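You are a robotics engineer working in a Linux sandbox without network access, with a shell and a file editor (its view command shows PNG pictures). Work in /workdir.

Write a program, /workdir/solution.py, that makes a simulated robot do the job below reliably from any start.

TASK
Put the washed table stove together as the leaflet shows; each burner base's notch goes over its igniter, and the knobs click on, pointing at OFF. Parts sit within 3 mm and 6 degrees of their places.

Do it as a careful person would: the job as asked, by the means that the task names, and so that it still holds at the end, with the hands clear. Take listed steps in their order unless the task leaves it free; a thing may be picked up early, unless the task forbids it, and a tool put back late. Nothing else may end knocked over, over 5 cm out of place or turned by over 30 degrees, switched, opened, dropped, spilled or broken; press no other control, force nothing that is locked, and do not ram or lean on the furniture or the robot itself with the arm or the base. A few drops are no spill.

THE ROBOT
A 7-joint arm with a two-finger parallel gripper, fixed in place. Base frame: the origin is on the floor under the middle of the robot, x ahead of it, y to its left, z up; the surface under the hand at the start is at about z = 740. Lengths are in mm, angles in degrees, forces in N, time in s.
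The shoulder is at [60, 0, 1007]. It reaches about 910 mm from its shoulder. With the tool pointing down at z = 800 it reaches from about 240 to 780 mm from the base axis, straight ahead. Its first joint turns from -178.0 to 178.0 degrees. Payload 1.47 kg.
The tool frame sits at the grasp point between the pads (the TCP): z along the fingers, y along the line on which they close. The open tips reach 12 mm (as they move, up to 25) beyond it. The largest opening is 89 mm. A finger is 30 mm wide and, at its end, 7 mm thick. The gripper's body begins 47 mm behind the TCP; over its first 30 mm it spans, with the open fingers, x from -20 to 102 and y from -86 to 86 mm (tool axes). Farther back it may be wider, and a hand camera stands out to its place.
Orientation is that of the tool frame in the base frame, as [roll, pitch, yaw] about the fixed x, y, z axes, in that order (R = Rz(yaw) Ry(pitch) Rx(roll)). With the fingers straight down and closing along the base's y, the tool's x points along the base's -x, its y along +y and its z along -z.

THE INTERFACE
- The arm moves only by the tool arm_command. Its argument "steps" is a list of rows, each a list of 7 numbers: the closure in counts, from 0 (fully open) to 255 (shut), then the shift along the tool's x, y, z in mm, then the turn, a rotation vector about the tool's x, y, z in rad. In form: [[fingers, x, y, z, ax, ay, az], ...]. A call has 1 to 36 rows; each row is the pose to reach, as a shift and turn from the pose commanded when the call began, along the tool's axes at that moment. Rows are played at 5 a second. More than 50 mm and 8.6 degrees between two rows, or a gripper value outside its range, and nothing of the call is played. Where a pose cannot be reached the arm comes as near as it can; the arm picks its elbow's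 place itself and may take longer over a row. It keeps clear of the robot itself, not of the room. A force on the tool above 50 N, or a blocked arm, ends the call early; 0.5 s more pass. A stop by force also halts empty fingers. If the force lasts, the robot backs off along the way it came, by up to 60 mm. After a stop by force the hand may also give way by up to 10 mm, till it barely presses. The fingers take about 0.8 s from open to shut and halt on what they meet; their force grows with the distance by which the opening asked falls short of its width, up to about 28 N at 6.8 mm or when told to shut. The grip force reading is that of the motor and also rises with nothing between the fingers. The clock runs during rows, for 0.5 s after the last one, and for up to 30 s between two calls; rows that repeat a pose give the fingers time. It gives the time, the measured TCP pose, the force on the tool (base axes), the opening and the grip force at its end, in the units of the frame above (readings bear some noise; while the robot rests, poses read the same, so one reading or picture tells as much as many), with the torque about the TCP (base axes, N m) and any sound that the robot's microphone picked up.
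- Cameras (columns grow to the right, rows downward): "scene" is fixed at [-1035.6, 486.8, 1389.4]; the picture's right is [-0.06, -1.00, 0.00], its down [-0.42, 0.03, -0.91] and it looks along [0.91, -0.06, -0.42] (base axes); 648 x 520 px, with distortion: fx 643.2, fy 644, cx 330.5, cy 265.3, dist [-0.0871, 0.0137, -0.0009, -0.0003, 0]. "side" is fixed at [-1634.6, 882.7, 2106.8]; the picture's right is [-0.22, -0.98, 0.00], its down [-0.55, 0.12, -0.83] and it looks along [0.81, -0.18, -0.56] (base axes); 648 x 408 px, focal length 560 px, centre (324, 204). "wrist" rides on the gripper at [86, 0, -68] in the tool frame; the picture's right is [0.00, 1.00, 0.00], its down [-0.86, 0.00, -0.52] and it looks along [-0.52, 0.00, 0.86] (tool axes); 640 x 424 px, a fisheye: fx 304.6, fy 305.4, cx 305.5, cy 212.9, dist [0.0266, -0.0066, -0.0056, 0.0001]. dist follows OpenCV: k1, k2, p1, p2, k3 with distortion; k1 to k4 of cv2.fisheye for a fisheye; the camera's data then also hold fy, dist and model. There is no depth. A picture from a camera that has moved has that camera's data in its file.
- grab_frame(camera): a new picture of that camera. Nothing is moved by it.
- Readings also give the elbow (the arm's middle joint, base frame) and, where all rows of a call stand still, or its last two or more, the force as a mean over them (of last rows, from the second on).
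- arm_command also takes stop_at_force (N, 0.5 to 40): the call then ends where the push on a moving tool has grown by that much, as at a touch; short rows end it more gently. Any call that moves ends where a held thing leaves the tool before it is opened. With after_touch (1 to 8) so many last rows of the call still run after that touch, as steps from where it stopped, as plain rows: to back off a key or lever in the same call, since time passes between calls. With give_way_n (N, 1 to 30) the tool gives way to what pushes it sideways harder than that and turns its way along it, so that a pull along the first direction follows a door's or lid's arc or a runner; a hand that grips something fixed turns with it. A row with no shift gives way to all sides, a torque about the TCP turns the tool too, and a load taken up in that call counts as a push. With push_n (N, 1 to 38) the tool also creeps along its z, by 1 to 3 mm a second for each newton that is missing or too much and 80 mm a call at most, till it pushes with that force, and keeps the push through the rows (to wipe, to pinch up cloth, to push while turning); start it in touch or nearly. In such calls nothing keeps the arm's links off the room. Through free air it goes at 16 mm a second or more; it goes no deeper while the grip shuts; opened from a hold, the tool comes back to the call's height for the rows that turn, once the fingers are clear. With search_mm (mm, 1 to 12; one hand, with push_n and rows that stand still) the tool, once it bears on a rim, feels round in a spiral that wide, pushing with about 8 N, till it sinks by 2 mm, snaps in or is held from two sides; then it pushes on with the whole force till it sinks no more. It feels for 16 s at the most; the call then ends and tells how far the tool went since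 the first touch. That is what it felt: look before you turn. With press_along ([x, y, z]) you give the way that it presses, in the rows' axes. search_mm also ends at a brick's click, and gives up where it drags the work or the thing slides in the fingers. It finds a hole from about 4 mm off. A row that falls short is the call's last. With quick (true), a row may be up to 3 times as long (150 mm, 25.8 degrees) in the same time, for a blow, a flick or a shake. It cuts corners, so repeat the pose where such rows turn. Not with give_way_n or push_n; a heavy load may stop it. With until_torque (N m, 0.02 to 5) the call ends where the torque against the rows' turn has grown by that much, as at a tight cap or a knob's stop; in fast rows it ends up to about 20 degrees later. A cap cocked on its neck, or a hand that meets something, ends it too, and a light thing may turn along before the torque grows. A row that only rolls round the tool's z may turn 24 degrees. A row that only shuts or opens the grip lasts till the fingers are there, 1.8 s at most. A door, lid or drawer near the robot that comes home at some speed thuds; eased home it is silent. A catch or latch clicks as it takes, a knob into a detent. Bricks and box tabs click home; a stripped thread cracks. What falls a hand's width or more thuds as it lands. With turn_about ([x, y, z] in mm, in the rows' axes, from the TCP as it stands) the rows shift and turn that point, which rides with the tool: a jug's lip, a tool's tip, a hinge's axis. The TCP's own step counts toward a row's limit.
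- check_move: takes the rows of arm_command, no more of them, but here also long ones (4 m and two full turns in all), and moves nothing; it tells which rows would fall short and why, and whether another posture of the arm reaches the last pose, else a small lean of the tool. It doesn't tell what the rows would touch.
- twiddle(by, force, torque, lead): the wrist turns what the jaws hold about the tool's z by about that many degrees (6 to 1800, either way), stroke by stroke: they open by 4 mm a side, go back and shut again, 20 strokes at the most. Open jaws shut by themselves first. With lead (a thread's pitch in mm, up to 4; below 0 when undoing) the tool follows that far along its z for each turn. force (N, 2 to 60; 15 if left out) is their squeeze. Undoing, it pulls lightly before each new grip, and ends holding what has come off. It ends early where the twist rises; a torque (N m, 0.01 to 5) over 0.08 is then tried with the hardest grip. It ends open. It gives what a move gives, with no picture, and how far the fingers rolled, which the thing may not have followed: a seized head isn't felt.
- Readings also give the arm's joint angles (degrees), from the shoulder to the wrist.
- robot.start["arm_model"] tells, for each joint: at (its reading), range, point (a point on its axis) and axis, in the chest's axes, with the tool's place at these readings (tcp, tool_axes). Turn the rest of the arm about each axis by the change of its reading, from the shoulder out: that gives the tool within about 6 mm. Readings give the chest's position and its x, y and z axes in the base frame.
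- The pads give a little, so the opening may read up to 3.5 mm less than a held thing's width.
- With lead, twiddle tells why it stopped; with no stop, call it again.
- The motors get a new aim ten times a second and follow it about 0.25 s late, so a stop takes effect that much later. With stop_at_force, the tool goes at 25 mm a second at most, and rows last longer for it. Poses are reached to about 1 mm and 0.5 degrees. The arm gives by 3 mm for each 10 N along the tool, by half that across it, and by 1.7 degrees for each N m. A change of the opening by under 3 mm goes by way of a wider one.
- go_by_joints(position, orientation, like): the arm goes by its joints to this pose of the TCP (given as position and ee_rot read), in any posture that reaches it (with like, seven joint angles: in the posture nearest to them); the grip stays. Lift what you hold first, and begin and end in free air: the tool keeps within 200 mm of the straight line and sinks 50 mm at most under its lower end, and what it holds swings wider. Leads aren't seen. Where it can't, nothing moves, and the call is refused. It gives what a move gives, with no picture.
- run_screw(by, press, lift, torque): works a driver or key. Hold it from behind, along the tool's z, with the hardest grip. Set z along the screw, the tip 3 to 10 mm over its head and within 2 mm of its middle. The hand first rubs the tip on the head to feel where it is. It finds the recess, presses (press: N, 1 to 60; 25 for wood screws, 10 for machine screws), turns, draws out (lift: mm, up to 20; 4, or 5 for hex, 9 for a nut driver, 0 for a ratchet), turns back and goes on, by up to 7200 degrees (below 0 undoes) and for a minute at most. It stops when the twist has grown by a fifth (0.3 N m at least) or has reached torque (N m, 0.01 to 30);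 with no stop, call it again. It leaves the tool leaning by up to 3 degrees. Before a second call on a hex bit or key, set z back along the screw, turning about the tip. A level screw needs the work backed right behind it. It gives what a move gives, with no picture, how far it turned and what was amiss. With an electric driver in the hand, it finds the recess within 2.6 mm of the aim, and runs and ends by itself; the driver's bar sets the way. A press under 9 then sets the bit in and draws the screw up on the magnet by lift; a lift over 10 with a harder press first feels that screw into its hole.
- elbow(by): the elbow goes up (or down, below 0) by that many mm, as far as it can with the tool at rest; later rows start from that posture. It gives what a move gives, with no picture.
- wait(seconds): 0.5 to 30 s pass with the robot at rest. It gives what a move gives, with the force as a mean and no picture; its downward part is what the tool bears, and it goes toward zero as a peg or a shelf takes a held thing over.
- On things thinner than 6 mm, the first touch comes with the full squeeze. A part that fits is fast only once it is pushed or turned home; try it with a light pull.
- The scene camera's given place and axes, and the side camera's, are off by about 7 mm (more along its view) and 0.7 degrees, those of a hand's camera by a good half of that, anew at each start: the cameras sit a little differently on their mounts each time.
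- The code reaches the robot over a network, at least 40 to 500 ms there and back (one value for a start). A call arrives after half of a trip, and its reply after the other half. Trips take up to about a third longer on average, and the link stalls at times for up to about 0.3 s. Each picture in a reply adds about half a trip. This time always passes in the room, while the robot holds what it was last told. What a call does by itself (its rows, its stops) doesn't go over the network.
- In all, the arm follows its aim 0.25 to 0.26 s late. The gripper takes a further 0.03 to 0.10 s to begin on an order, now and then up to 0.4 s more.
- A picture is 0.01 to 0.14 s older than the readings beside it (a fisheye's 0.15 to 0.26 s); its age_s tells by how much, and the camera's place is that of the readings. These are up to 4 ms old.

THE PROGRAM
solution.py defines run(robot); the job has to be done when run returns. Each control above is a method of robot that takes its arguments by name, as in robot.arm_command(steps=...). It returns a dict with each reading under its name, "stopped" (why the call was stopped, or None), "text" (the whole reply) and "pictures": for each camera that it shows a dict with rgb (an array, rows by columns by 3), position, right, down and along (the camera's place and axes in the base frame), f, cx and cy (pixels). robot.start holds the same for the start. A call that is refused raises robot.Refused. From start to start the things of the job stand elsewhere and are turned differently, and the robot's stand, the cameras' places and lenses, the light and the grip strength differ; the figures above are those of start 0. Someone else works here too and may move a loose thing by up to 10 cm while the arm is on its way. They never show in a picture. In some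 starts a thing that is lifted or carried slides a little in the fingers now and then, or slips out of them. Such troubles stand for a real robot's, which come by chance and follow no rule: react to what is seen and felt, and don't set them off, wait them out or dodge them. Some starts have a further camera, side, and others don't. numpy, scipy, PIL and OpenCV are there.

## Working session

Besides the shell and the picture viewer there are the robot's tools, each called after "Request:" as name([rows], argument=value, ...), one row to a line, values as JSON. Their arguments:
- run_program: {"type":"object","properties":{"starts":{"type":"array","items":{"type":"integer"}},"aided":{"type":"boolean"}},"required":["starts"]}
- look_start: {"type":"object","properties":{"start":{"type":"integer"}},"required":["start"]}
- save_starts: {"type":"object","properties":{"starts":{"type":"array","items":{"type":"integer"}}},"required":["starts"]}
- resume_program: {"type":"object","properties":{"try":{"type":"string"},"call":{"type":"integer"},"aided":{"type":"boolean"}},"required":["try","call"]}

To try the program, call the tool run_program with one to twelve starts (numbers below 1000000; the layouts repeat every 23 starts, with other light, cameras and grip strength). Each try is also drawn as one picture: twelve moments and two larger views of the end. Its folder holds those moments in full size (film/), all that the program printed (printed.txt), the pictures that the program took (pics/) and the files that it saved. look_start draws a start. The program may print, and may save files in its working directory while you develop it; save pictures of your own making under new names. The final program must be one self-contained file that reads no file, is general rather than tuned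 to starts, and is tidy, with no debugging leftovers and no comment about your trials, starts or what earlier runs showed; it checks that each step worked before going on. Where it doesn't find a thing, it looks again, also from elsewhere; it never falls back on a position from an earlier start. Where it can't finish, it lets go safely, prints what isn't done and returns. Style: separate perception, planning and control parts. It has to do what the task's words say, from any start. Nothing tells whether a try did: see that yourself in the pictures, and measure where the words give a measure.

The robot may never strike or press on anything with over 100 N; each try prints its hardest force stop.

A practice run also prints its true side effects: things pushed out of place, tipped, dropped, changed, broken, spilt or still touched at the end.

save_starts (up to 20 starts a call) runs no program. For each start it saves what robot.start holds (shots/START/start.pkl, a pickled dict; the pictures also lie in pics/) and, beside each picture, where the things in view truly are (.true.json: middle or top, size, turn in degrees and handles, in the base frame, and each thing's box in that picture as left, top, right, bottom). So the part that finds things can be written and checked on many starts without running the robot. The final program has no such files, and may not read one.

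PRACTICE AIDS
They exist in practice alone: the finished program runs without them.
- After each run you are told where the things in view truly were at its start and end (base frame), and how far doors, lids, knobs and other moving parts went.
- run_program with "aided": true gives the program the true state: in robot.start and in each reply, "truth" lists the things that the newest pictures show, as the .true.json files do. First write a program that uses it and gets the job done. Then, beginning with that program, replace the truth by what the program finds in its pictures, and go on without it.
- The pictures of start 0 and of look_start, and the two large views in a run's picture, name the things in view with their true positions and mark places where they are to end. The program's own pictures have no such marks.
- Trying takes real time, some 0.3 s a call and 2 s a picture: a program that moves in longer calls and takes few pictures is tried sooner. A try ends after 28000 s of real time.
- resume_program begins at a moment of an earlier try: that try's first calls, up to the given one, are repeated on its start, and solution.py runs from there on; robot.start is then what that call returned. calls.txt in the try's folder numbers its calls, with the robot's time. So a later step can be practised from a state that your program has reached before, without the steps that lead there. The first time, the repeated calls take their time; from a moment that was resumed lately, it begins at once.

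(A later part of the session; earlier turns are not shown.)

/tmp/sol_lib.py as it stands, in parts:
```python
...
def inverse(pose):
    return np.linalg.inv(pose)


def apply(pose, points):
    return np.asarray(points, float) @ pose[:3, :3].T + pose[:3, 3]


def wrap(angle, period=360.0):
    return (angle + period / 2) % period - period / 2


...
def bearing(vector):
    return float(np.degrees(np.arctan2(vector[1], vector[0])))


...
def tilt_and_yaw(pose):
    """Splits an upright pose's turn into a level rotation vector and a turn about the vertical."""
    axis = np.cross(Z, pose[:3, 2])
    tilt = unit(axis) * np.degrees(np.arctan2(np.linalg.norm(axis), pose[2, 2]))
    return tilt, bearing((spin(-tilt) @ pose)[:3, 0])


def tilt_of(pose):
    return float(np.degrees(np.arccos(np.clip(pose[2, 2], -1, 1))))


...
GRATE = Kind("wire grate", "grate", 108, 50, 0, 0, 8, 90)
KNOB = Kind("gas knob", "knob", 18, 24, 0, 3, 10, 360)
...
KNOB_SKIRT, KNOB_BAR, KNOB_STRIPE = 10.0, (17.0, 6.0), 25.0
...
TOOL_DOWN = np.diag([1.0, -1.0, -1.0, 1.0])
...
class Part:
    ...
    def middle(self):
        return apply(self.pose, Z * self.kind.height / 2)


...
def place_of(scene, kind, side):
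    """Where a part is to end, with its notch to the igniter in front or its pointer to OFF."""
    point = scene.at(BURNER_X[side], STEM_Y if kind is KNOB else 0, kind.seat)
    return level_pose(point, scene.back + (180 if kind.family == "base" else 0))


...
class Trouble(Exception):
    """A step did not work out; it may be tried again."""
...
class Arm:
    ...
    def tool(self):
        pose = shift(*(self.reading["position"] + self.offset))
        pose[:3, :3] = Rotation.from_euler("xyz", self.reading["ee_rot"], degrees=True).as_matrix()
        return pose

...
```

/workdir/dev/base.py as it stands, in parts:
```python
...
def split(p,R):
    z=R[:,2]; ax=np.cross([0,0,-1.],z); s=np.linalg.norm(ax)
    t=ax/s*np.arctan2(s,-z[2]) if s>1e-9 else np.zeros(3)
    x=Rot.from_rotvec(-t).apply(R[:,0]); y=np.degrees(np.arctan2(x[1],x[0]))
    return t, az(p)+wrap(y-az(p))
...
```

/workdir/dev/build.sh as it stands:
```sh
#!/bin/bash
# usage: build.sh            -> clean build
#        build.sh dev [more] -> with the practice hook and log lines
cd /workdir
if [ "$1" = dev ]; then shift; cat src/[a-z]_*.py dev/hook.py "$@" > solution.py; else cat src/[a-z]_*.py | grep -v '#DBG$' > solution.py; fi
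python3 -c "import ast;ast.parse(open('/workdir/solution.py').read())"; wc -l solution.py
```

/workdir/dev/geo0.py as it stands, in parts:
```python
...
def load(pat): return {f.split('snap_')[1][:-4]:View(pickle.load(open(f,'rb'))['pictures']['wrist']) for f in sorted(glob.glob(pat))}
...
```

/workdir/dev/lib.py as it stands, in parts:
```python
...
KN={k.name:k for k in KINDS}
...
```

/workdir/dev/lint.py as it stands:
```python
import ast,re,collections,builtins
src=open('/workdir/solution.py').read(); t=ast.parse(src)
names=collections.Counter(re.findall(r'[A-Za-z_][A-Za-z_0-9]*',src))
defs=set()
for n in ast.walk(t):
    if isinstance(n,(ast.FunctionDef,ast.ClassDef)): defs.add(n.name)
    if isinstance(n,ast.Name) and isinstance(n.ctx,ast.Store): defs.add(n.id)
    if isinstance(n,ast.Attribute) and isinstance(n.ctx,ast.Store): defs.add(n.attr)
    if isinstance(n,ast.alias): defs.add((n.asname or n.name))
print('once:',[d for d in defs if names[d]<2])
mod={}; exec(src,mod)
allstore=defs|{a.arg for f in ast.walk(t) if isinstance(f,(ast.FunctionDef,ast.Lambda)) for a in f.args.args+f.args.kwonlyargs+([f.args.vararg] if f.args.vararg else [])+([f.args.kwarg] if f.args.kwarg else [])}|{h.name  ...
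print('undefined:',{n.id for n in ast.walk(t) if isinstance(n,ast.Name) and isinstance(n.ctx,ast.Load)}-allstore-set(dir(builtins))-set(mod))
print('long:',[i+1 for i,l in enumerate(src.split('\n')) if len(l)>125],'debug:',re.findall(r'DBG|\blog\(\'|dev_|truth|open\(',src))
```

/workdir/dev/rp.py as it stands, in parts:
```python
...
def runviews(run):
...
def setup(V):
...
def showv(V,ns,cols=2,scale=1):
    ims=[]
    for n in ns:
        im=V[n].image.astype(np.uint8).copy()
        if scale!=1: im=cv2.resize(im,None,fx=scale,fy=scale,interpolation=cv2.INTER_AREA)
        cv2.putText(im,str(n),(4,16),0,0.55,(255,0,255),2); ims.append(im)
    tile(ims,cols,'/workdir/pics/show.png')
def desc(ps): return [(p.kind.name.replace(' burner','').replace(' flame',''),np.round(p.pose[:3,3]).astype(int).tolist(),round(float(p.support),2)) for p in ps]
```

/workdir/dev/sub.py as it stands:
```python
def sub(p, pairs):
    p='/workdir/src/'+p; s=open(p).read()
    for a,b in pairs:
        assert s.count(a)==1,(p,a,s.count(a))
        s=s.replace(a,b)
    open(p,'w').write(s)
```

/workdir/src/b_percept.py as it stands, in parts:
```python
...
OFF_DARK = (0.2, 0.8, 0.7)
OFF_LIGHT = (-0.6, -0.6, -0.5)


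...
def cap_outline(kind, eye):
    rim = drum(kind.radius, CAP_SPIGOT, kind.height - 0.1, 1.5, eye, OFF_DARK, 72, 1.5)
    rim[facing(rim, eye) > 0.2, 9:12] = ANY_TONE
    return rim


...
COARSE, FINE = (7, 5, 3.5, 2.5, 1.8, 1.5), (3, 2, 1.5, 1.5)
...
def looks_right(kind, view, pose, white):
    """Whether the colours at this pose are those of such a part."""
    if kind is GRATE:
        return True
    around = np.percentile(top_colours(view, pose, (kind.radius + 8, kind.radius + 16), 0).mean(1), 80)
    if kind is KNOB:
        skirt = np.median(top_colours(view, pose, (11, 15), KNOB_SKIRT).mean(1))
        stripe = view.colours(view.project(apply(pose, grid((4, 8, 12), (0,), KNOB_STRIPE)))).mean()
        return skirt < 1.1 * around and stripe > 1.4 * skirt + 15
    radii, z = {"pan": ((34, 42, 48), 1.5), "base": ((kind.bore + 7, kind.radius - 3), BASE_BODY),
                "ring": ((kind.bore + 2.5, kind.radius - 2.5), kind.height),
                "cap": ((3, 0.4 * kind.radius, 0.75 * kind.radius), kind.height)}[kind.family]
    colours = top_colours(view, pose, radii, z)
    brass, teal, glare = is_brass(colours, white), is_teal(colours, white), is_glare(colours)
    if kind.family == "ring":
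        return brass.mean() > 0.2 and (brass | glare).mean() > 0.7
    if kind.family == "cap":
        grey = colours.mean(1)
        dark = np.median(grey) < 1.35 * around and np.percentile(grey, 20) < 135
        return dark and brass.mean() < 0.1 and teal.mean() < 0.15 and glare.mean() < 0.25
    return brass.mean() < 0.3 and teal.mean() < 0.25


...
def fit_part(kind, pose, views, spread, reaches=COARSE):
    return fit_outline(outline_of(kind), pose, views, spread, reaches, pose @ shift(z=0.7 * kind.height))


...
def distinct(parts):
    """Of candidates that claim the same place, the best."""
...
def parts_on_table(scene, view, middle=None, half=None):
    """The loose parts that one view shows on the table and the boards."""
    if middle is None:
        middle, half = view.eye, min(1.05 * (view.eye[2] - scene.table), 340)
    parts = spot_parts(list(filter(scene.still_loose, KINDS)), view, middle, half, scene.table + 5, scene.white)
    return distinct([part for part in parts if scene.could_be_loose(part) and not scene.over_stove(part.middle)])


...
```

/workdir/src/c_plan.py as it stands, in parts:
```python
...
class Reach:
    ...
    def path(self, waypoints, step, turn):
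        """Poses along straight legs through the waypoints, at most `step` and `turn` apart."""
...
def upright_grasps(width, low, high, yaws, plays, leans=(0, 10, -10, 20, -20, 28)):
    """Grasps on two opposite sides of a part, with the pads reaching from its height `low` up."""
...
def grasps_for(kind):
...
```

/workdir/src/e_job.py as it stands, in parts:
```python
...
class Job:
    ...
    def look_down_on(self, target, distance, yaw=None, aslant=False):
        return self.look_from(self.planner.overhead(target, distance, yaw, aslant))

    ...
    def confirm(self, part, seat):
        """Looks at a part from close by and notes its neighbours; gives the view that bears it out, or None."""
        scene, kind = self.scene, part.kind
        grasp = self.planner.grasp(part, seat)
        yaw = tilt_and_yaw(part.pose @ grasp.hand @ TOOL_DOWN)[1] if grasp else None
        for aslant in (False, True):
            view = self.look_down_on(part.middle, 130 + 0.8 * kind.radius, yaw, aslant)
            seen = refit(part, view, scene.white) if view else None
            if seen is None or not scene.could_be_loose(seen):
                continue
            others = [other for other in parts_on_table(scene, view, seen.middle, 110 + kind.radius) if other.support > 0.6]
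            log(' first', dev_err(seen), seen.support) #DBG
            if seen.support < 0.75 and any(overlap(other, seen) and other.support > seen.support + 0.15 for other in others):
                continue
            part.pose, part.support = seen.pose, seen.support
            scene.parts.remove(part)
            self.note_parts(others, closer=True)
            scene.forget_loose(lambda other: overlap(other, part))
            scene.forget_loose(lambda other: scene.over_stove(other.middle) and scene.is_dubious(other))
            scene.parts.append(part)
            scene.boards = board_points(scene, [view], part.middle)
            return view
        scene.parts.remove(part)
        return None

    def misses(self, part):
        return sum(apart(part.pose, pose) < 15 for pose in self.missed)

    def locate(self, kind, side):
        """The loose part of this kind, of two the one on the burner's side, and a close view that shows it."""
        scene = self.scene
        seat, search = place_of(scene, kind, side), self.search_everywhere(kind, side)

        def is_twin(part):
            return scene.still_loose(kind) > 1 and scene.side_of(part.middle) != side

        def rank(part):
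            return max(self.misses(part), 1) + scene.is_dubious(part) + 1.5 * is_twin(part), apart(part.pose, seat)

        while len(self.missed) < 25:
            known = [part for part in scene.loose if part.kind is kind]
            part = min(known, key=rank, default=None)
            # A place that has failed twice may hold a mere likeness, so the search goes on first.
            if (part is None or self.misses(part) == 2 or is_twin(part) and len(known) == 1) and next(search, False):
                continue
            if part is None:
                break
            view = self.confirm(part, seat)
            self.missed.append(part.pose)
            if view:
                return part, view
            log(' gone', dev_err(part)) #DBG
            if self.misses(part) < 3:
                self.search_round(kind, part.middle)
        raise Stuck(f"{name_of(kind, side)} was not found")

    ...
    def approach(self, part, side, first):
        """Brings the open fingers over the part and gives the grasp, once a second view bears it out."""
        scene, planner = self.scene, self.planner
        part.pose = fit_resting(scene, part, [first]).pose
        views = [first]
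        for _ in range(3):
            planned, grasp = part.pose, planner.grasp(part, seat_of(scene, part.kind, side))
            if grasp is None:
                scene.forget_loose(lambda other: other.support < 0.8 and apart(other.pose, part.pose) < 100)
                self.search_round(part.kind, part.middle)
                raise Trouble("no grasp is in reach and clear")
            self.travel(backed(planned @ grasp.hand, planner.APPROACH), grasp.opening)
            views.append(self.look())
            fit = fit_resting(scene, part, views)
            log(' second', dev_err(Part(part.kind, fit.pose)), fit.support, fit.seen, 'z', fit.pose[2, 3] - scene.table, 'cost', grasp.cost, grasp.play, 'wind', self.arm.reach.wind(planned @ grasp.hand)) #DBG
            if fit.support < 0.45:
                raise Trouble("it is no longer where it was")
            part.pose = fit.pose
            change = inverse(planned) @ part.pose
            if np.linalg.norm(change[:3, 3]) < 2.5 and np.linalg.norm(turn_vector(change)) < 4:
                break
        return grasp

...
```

```bash
cd /workdir/dev && python3 - <<'E'
from sub import sub
sub('b_percept.py',[
("OFF_LIGHT = (-0.6, -0.6, -0.5)\n","OFF_IRON = (-1.4, 2.1, 1.7)     # in dim light, only its hue tells a cap from the teal board\nOFF_LIGHT = (-0.6, -0.6, -0.5)\n"),
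("kind.height - 0.1, 1.5, eye, OFF_DARK, 72, 1.5)","kind.height - 0.1, 1.5, eye, OFF_IRON, 72, 1.5)")])
sub('c_plan.py',[
("""    if kind is KNOB:
        grasps += upright_grasps(2 * KNOB_BAR[0], KNOB_SKIRT + 1.2, kind.height, (90, -90), (14, 8))
""","""    if kind is KNOB:
        # Pads that meet the bar's corners turn the knob after they have closed.
        for grasp in grasps:
            grasp.cost += 6 * (5 < abs(wrap(bearing(grasp.hand[:3, 1]), 180)) < 45)
        grasps += upright_grasps(2 * KNOB_BAR[0], KNOB_SKIRT + 1.2, kind.height, (90, -90), (14, 8))
""")])
sub('e_job.py',[
("""        for aslant in (False, True):
            view = self.look_down_on(part.middle, 130 + 0.8 * kind.radius, yaw, aslant)
            seen = refit""","""        for distance, aslant in ((130, False), (130, True), (185, False)):
            view = self.look_down_on(part.middle, distance + 0.8 * kind.radius, yaw, aslant)
            seen = refit"""),
("            if self.misses(part) < 3:\n","            if self.misses(part) < 5:\n"),
("""            if fit.support < 0.45:
                raise Trouble("it is no longer where it was")
""","""            if fit.support < 0.42:
                planner.tried.append(planned @ grasp.hand)
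                raise Trouble("it was not seen again where it had been")
""")])
E
cat > t44.py <<'E'
# survey detections against the layouts
from rp import *
from multiprocessing import Pool
L=pickle.load(open('layouts.pkl','rb'))
def work(run):
    name=os.path.basename(run); start=int(name.split('start')[1])
    V=runviews(name); sc,rest=setup(V); found=[]
    for n in rest[:5]: found=distinct(found+parts_on_table(sc,V[n]))
    T=[t for t in L[start%23].values() if t['name'] in KN]
    ph=[p for p in found if not any(t['name']==p.kind.name and np.linalg.norm(p.middle[:2]-t['centre'][:2])<20 for t in T)]
    ms=[t['name'] for t in T if not any(t['name']==p.kind.name and np.linalg.norm(p.middle[:2]-t['centre'][:2])<20 for p in found)]
    return name,desc(ph),ms
if __name__=='__main__':
    runs=[r for p in ('026','027','031','032') for r in sorted(glob.glob(f'/workdir/runs/{p}_*'))]
    R=Pool(2).map(work,runs)
    from collections import Counter
    print('phantoms',Counter(p[0] for r in R for p in r[1]),'missed',Counter(m for r in R for m in r[2]))
    print([(r[0][9:],p[0],p[2]) for r in R for p in r[1] if 'cap' in p[0]]); print([(r[0][9:],r[2]) for r in R if r[2]])
E
time python3 t44.py; cp ../src/b_percept.py /tmp/new_b.py; cp ../src_bak_0245/b_percept.py ../src/; python3 t44.py; cp /tmp/new_b.py ../src/b_percept.py
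python3 - <<'E'
from lib import *
print(sorted({(round(abs(wrap(bearing(g.hand[:3,1]),180))),g.width,round(g.cost,1)) for g in grasps_for(KNOB) if tilt_of(g.hand@TOOL_DOWN)<1 and g.play==14}))
E
```

```text
Still running in the background as job /tmp/bash_jobs.1000/a6c0b45aec97 (pid 5490).
```

```bash
cat /tmp/bash_jobs.1000/a6c0b45aec97/stdout /tmp/bash_jobs.1000/a6c0b45aec97/stderr; top -bn1 | head -12
```

```text
phantoms Counter({'small base': 5, 'small cap': 4, 'large cap': 2}) missed Counter()
[('123', 'small cap', 0.44), ('125', 'small cap', 0.54), ('135', 'large cap', 0.44), ('301', 'small cap', 0.5), ('309', 'large cap', 0.52), ('313', 'small cap', 0.6)]
[]

real	12m22.134s
user	22m25.997s
sys	1m2.271s
top - 03:05:26 up  5:09,  0 users,  load average: 2.34, 2.28, 2.00
Tasks: 81 total, 3 running, 78 sleep, 0 d-sleep, 0 stopped, 0 zombie
%Cpu(s): 97.6 us,  2.4 sy,  0.0 ni,  0.0 id,  0.0 wa,  0.0 hi,  0.0 si,  0.0 st 
MiB Mem :   3985.0 total,   2003.8 free,   1236.4 used,    986.7 buff/cache     
MiB Swap:      0.0 total,      0.0 free,      0.0 used.   2748.6 avail Mem 

  PID USER      PR  NI    VIRT    RES    SHR S  %CPU  %MEM     TIME+ COMMAND
 5568 agent     20   0  901756 494360  25276 R 101.8  12.1   7:21.61 python3.13
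 5569 agent     20   0  906252 497600  25228 R  96.9  12.2   7:23.02 python3.13
 5729 agent     20   0    8484   5556   3296 R   4.8   0.1   0:00.01 top
    1 root      10 -10   62992  11672   9124 S   0.0   0.3   1:35.24 process_a+
    2 root      20   0       0      0      0 S   0.0   0.0   0:00.01 kthreadd
```

```bash
cat /tmp/bash_jobs.1000/a6c0b45aec97/stdout /tmp/bash_jobs.1000/a6c0b45aec97/stderr | tail -9; cd /workdir; diff -r src src_bak_0245 | grep -c '^<'; grep -n OFF_IRON src/b_percept.py; dev/build.sh && python3 dev/lint.py; md5sum solution.py
```

```text
[]
phantoms Counter({'small base': 5, 'small cap': 4, 'large cap': 2}) missed Counter()
[('123', 'small cap', 0.46), ('125', 'small cap', 0.57), ('135', 'large cap', 0.42), ('136', 'small cap', 0.46), ('309', 'large cap', 0.52), ('313', 'small cap', 0.58)]
[]
[(0, 34.0, 2.5), (0, 36, 2.5), (10, 36, 8.5), (20, 36, 8.5), (30, 36, 8.5), (40, 36, 8.5), (50, 36, 2.5), (60, 36, 2.5), (70, 36, 2.5), (80, 36, 2.5), (90, 12.0, 0.0), (90, 36, 2.5)]

real	12m22.134s
user	22m25.997s
sys	1m2.271s
11
11:OFF_IRON = (-1.4, 2.1, 1.7)     # in dim light, only its hue tells a cap from the teal board
154:    rim = drum(kind.radius, CAP_SPIGOT, kind.height - 0.1, 1.5, eye, OFF_IRON, 72, 1.5)
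2038 solution.py
once: ['run']
undefined: set()
long: [] debug: []
660f2114aae38ad4b01026f271693159  solution.py
```

Request:
run_program(starts=[315,307,407,422])

```text
start 315: the program ran to its end; ended at 576 s after 278 calls; force stops 0; side effects: none; picture: runs/034_start315/film.png
truly, at the start (base frame, mm): table stove middle [297.0, 396.0, 783.0], turned -45.0 degrees; drip pan middle [-52.0, 605.0, 755.0], turned -45.0 degrees; large burner base middle [99.0, 548.0, 756.0], turned 45.0 degrees; large flame ring middle [139.0, 604.0, 754.0], turned -45.0 degrees; large burner cap middle [198.0, 663.0, 755.0], turned -45.0 degrees; wire grate middle [64.0, 729.0, 773.0], turned -45.0 degrees; drip pan middle [558.0, -2.0, 755.0], turned -167.0 degrees; small burner base middle [445.0, 177.0, 756.0], turned -20.0 degrees; small flame ring middle [505.0, 238.0, 754.0], turned -45.0 degrees; small burner cap middle [564.0, 297.0, 755.0], turned -45.0 degrees; wire grate middle [696.0, 234.0, 772.0], turned 155.0 degrees; gas knob middle [-4.0, 511.0, 760.0], turned 105.0 degrees; gas knob middle [479.0, 118.0, 760.0], turned -140.0 degrees; large burner board middle [42.0, 643.0, 744.0], turned -45.0 degrees
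truly, at the end (base frame, mm): table stove middle [297.0, 396.0, 783.0], turned -45.0 degrees; drip pan middle [240.0, 477.0, 813.0], turned -74.0 degrees; large burner base middle [240.0, 478.0, 820.0], turned -45.0 degrees; large flame ring middle [241.0, 478.0, 829.0], turned -93.0 degrees; large burner cap middle [241.0, 478.0, 836.0], turned -60.0 degrees; wire grate middle [240.0, 478.0, 831.0], turned -45.0 degrees; drip pan middle [380.0, 340.0, 813.0], turned -123.0 degrees; small burner base middle [379.0, 339.0, 820.0], turned -45.0 degrees; small flame ring middle [380.0, 339.0, 829.0], turned 16.0 degrees; small burner cap middle [379.0, 339.0, 836.0], turned -15.0 degrees; wire grate middle [379.0, 339.0, 831.0], turned -135.0 degrees; gas knob middle [156.0, 393.0, 821.0], turned -45.0 degrees; gas knob middle [294.0, 255.0, 821.0], turned -45.0 degrees; table stove leaflet middle [549.0, 565.0, 873.0], turned -37.0 degrees; small burner board middle [544.0, 141.0, 744.0], turned -45.0 degrees; large burner board middle [42.0, 643.0, 744.0], turned -45.0 degrees
The stove is put together.

start 307: the program ran to its end; ended at 803 s after 363 calls; force stops 0; side effects: none; picture: runs/034_start307/film.png
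truly, at the start (base frame, mm): table stove middle [431.0, -403.0, 783.0], turned -135.0 degrees; drip pan middle [658.0, -1.0, 755.0], turned -12.0 degrees; large burner base middle [579.0, -184.0, 756.0], turned -160.0 degrees; large flame ring middle [399.0, -184.0, 746.0], turned 108.0 degrees; large burner cap middle [699.0, -304.0, 755.0], turned -135.0 degrees; wire grate middle [764.0, -171.0, 773.0], turned -135.0 degrees; drip pan middle [51.0, -613.0, 755.0], turned 8.0 degrees; small burner base middle [213.0, -551.0, 756.0], turned -110.0 degrees; small flame ring middle [273.0, -611.0, 754.0], turned -135.0 degrees; small burner cap middle [332.0, -670.0, 755.0], turned -135.0 degrees; wire grate middle [203.0, -825.0, 770.0], turned -6.0 degrees; gas knob middle [518.0, -88.0, 760.0], turned 65.0 degrees; gas knob middle [187.0, -489.0, 760.0], turned -133.0 degrees; large burner board middle [679.0, -149.0, 744.0], turned -135.0 degrees
truly, at the end (base frame, mm): table stove middle [431.0, -403.0, 783.0], turned -135.0 degrees; drip pan middle [514.0, -347.0, 813.0], turned -37.0 degrees; large burner base middle [514.0, -346.0, 820.0], turned -136.0 degrees; large flame ring middle [513.0, -346.0, 829.0], turned 137.0 degrees; large burner cap middle [513.0, -346.0, 836.0], turned -150.0 degrees; wire grate middle [514.0, -346.0, 831.0], turned -135.0 degrees; drip pan middle [374.0, -485.0, 813.0], turned 46.0 degrees; small burner base middle [375.0, -485.0, 820.0], turned -135.0 degrees; small flame ring middle [375.0, -484.0, 829.0], turned -74.0 degrees; small burner cap middle [374.0, -485.0, 836.0], turned -111.0 degrees; wire grate middle [376.0, -485.0, 831.0], turned -45.0 degrees; gas knob middle [428.0, -262.0, 821.0], turned -134.0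 degrees; gas knob middle [290.0, -400.0, 821.0], turned -134.0 degrees; table stove leaflet middle [654.0, -617.0, 873.0], turned -127.0 degrees; small burner board middle [177.0, -651.0, 744.0], turned -135.0 degrees; large burner board middle [679.0, -149.0, 744.0], turned -135.0 degrees
Trouble with the left drip pan: the arm was stopped in row 13: the held thing left the tool; the commanded pose is now the measured one.
Trouble with the right wire grate: it is not seated.
The stove is put together.

start 407: the program ran to its end; ended at 592 s after 277 calls; force stops 0; side effects: none; picture: runs/034_start407/film.png
truly, at the start (base frame, mm): table stove middle [297.0, 396.0, 783.0], turned -45.0 degrees; drip pan middle [-52.0, 605.0, 755.0], turned -45.0 degrees; large burner base middle [99.0, 548.0, 756.0], turned 45.0 degrees; large flame ring middle [139.0, 604.0, 754.0], turned -45.0 degrees; large burner cap middle [198.0, 663.0, 755.0], turned -45.0 degrees; wire grate middle [64.0, 729.0, 773.0], turned -45.0 degrees; drip pan middle [558.0, -2.0, 755.0], turned -167.0 degrees; small burner base middle [445.0, 177.0, 756.0], turned -20.0 degrees; small flame ring middle [505.0, 238.0, 754.0], turned -45.0 degrees; small burner cap middle [564.0, 297.0, 755.0], turned -45.0 degrees; wire grate middle [696.0, 234.0, 772.0], turned 155.0 degrees; gas knob middle [-4.0, 511.0, 760.0], turned 105.0 degrees; gas knob middle [479.0, 118.0, 760.0], turned -140.0 degrees; table stove leaflet middle [549.0, 565.0, 873.0], turned -37.0 degrees; small burner board middle [544.0, 141.0, 744.0], turned -45.0 degrees
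truly, at the end (base frame, mm): table stove middle [297.0, 396.0, 783.0], turned -45.0 degrees; drip pan middle [240.0, 478.0, 813.0], turned -75.0 degrees; large burner base middle [240.0, 478.0, 820.0], turned -45.0 degrees; large flame ring middle [240.0, 477.0, 829.0], turned -90.0 degrees; large burner cap middle [240.0, 478.0, 836.0], turned -60.0 degrees; wire grate middle [240.0, 478.0, 831.0], turned -45.0 degrees; drip pan middle [380.0, 340.0, 813.0], turned -122.0 degrees; small burner base middle [379.0, 340.0, 820.0], turned -45.0 degrees; small flame ring middle [379.0, 340.0, 829.0], turned 15.0 degrees; small burner cap middle [379.0, 339.0, 836.0], turned -14.0 degrees; wire grate middle [379.0, 340.0, 831.0], turned -135.0 degrees; gas knob middle [156.0, 393.0, 821.0], turned -45.0 degrees; gas knob middle [294.0, 255.0, 821.0], turned -45.0 degrees; table stove leaflet middle [549.0, 565.0, 873.0], turned -37.0 degrees; small burner board middle [544.0, 141.0, 744.0], turned -45.0 degrees; large burner board middle [42.0, 643.0, 744.0], turned -45.0 degrees
The stove is put together.

start 422: the program ran to its end; ended at 612 s after 288 calls; force stops 0; side effects: none; picture: runs/034_start422/film.png
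truly, at the start (base frame, mm): table stove middle [431.0, -403.0, 783.0], turned -135.0 degrees; drip pan middle [658.0, -1.0, 755.0], turned -12.0 degrees; large burner base middle [579.0, -184.0, 756.0], turned -160.0 degrees; large flame ring middle [399.0, -184.0, 746.0], turned 108.0 degrees; large burner cap middle [699.0, -304.0, 755.0], turned -135.0 degrees; wire grate middle [764.0, -170.0, 773.0], turned -135.0 degrees; drip pan middle [52.0, -613.0, 755.0], turned 8.0 degrees; small burner base middle [213.0, -551.0, 756.0], turned -110.0 degrees; small flame ring middle [273.0, -611.0, 754.0], turned -135.0 degrees; small burner cap middle [332.0, -670.0, 755.0], turned -135.0 degrees; wire grate middle [203.0, -825.0, 770.0], turned -6.0 degrees; gas knob middle [518.0, -88.0, 760.0], turned 65.0 degrees; gas knob middle [187.0, -489.0, 760.0], turned -133.0 degrees; small burner board middle [177.0, -651.0, 744.0], turned -135.0 degrees
truly, at the end (base frame, mm): table stove middle [431.0, -403.0, 783.0], turned -135.0 degrees; drip pan middle [513.0, -346.0, 813.0], turned -43.0 degrees; large burner base middle [514.0, -346.0, 820.0], turned -137.0 degrees; large flame ring middle [513.0, -346.0, 829.0], turned 137.0 degrees; large burner cap middle [513.0, -347.0, 836.0], turned -150.0 degrees; wire grate middle [512.0, -347.0, 831.0], turned -135.0 degrees; drip pan middle [375.0, -485.0, 813.0], turned 38.0 degrees; small burner base middle [375.0, -485.0, 820.0], turned -138.0 degrees; small flame ring middle [375.0, -485.0, 829.0], turned -73.0 degrees; small burner cap middle [375.0, -486.0, 836.0], turned -105.0 degrees; wire grate middle [374.0, -485.0, 831.0], turned -45.0 degrees; gas knob middle [428.0, -262.0, 821.0], turned -135.0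 degrees; gas knob middle [290.0, -400.0, 821.0], turned -135.0 degrees; table stove leaflet middle [654.0, -617.0, 873.0], turned -127.0 degrees; small burner board middle [177.0, -651.0, 744.0], turned -135.0 degrees; large burner board middle [679.0, -148.0, 744.0], turned -135.0 degrees
The stove is put together.
```

```bash
cd /workdir/dev && cat > t45.py <<'E'
from rp import *
V=runviews('034_start307'); sc,rest=setup(V)
seat=place_of(sc,GRATE,1)
for n in sorted(V):
    v=V[n]
    if 280<n<375:
        loc=apply(inverse(sc.stove),v.tool[:3,3])
        print(n,loc.round().astype(int).tolist(),round(wrap(tilt_and_yaw(v.tool@TOOL_DOWN)[1]-sc.back)),round(tilt_of(v.tool@TOOL_DOWN)),end=' | ')
E
python3 t45.py
```

```text
288 [57, -35, 69] -45 28 | 297 [52, -41, 69] -45 28 | 307 [43, -38, 86] -51 28 | 309 [54, -35, 147] -58 20 | 311 [106, 11, 146] -12 0 | 314 [115, -4, 146] -102 1 | 317 [89, 2, 147] 78 0 | 321 [71, 47, 147] -147 20 | 324 [1, -78, 118] -3 0 | 326 [54, -32, 152] -58 20 | 328 [65, -34, 97] -54 2 | 332 [65, -35, 54] -54 2 | 335 [61, -41, 73] -45 1 | 342 [62, -35, 90] -45 0 | 344 [49, -30, 143] -57 20 | 347 [-236, -146, 3] 124 20 | 349 [-284, -179, 18] 110 0 | 353 [-284, -179, -22] 110 1 | 357 [-99, -121, 64] -89 1 | 364 [-96, -120, 79] -90 1 | 366 [-133, -167, 61] -35 20 | 369 [247, -186, 4] 14 20 | 373 [232, -131, 16] -88 0 | 
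```

```bash
cd /workdir/dev && cat > t45.py <<'E'
from rp import *
V=runviews('034_start307'); sc,rest=setup(V)
seat=place_of(sc,GRATE,1)
for n in (309,314,321,326,344):
    f=fit_part(GRATE,seat,[V[n]],(4,4,4,4,4,6),(12,)+COARSE); m=inverse(seat)@f.pose
    print(n,m[:3,3],'tilt %.1f yaw %.1f sup %.2f'%(tilt_of(m),tilt_and_yaw(m)[1],f.support))
showv(V,[288,297,309,321,335,344],3,0.68)
E
python3 t45.py
```

```text
309 [-5.14 -2.26  0.25] tilt 4.9 yaw -2.4 sup 0.28
314 [-3.54 -6.24  4.71] tilt 3.1 yaw -5.9 sup 0.35
321 [-5.26 -5.74 -0.09] tilt 6.9 yaw -3.6 sup 0.34
326 [-5.33 -5.66 -0.18] tilt 7.4 yaw -3.3 sup 0.37
344 [1.47 1.09 0.28] tilt 0.1 yaw 0.0 sup 0.97
```

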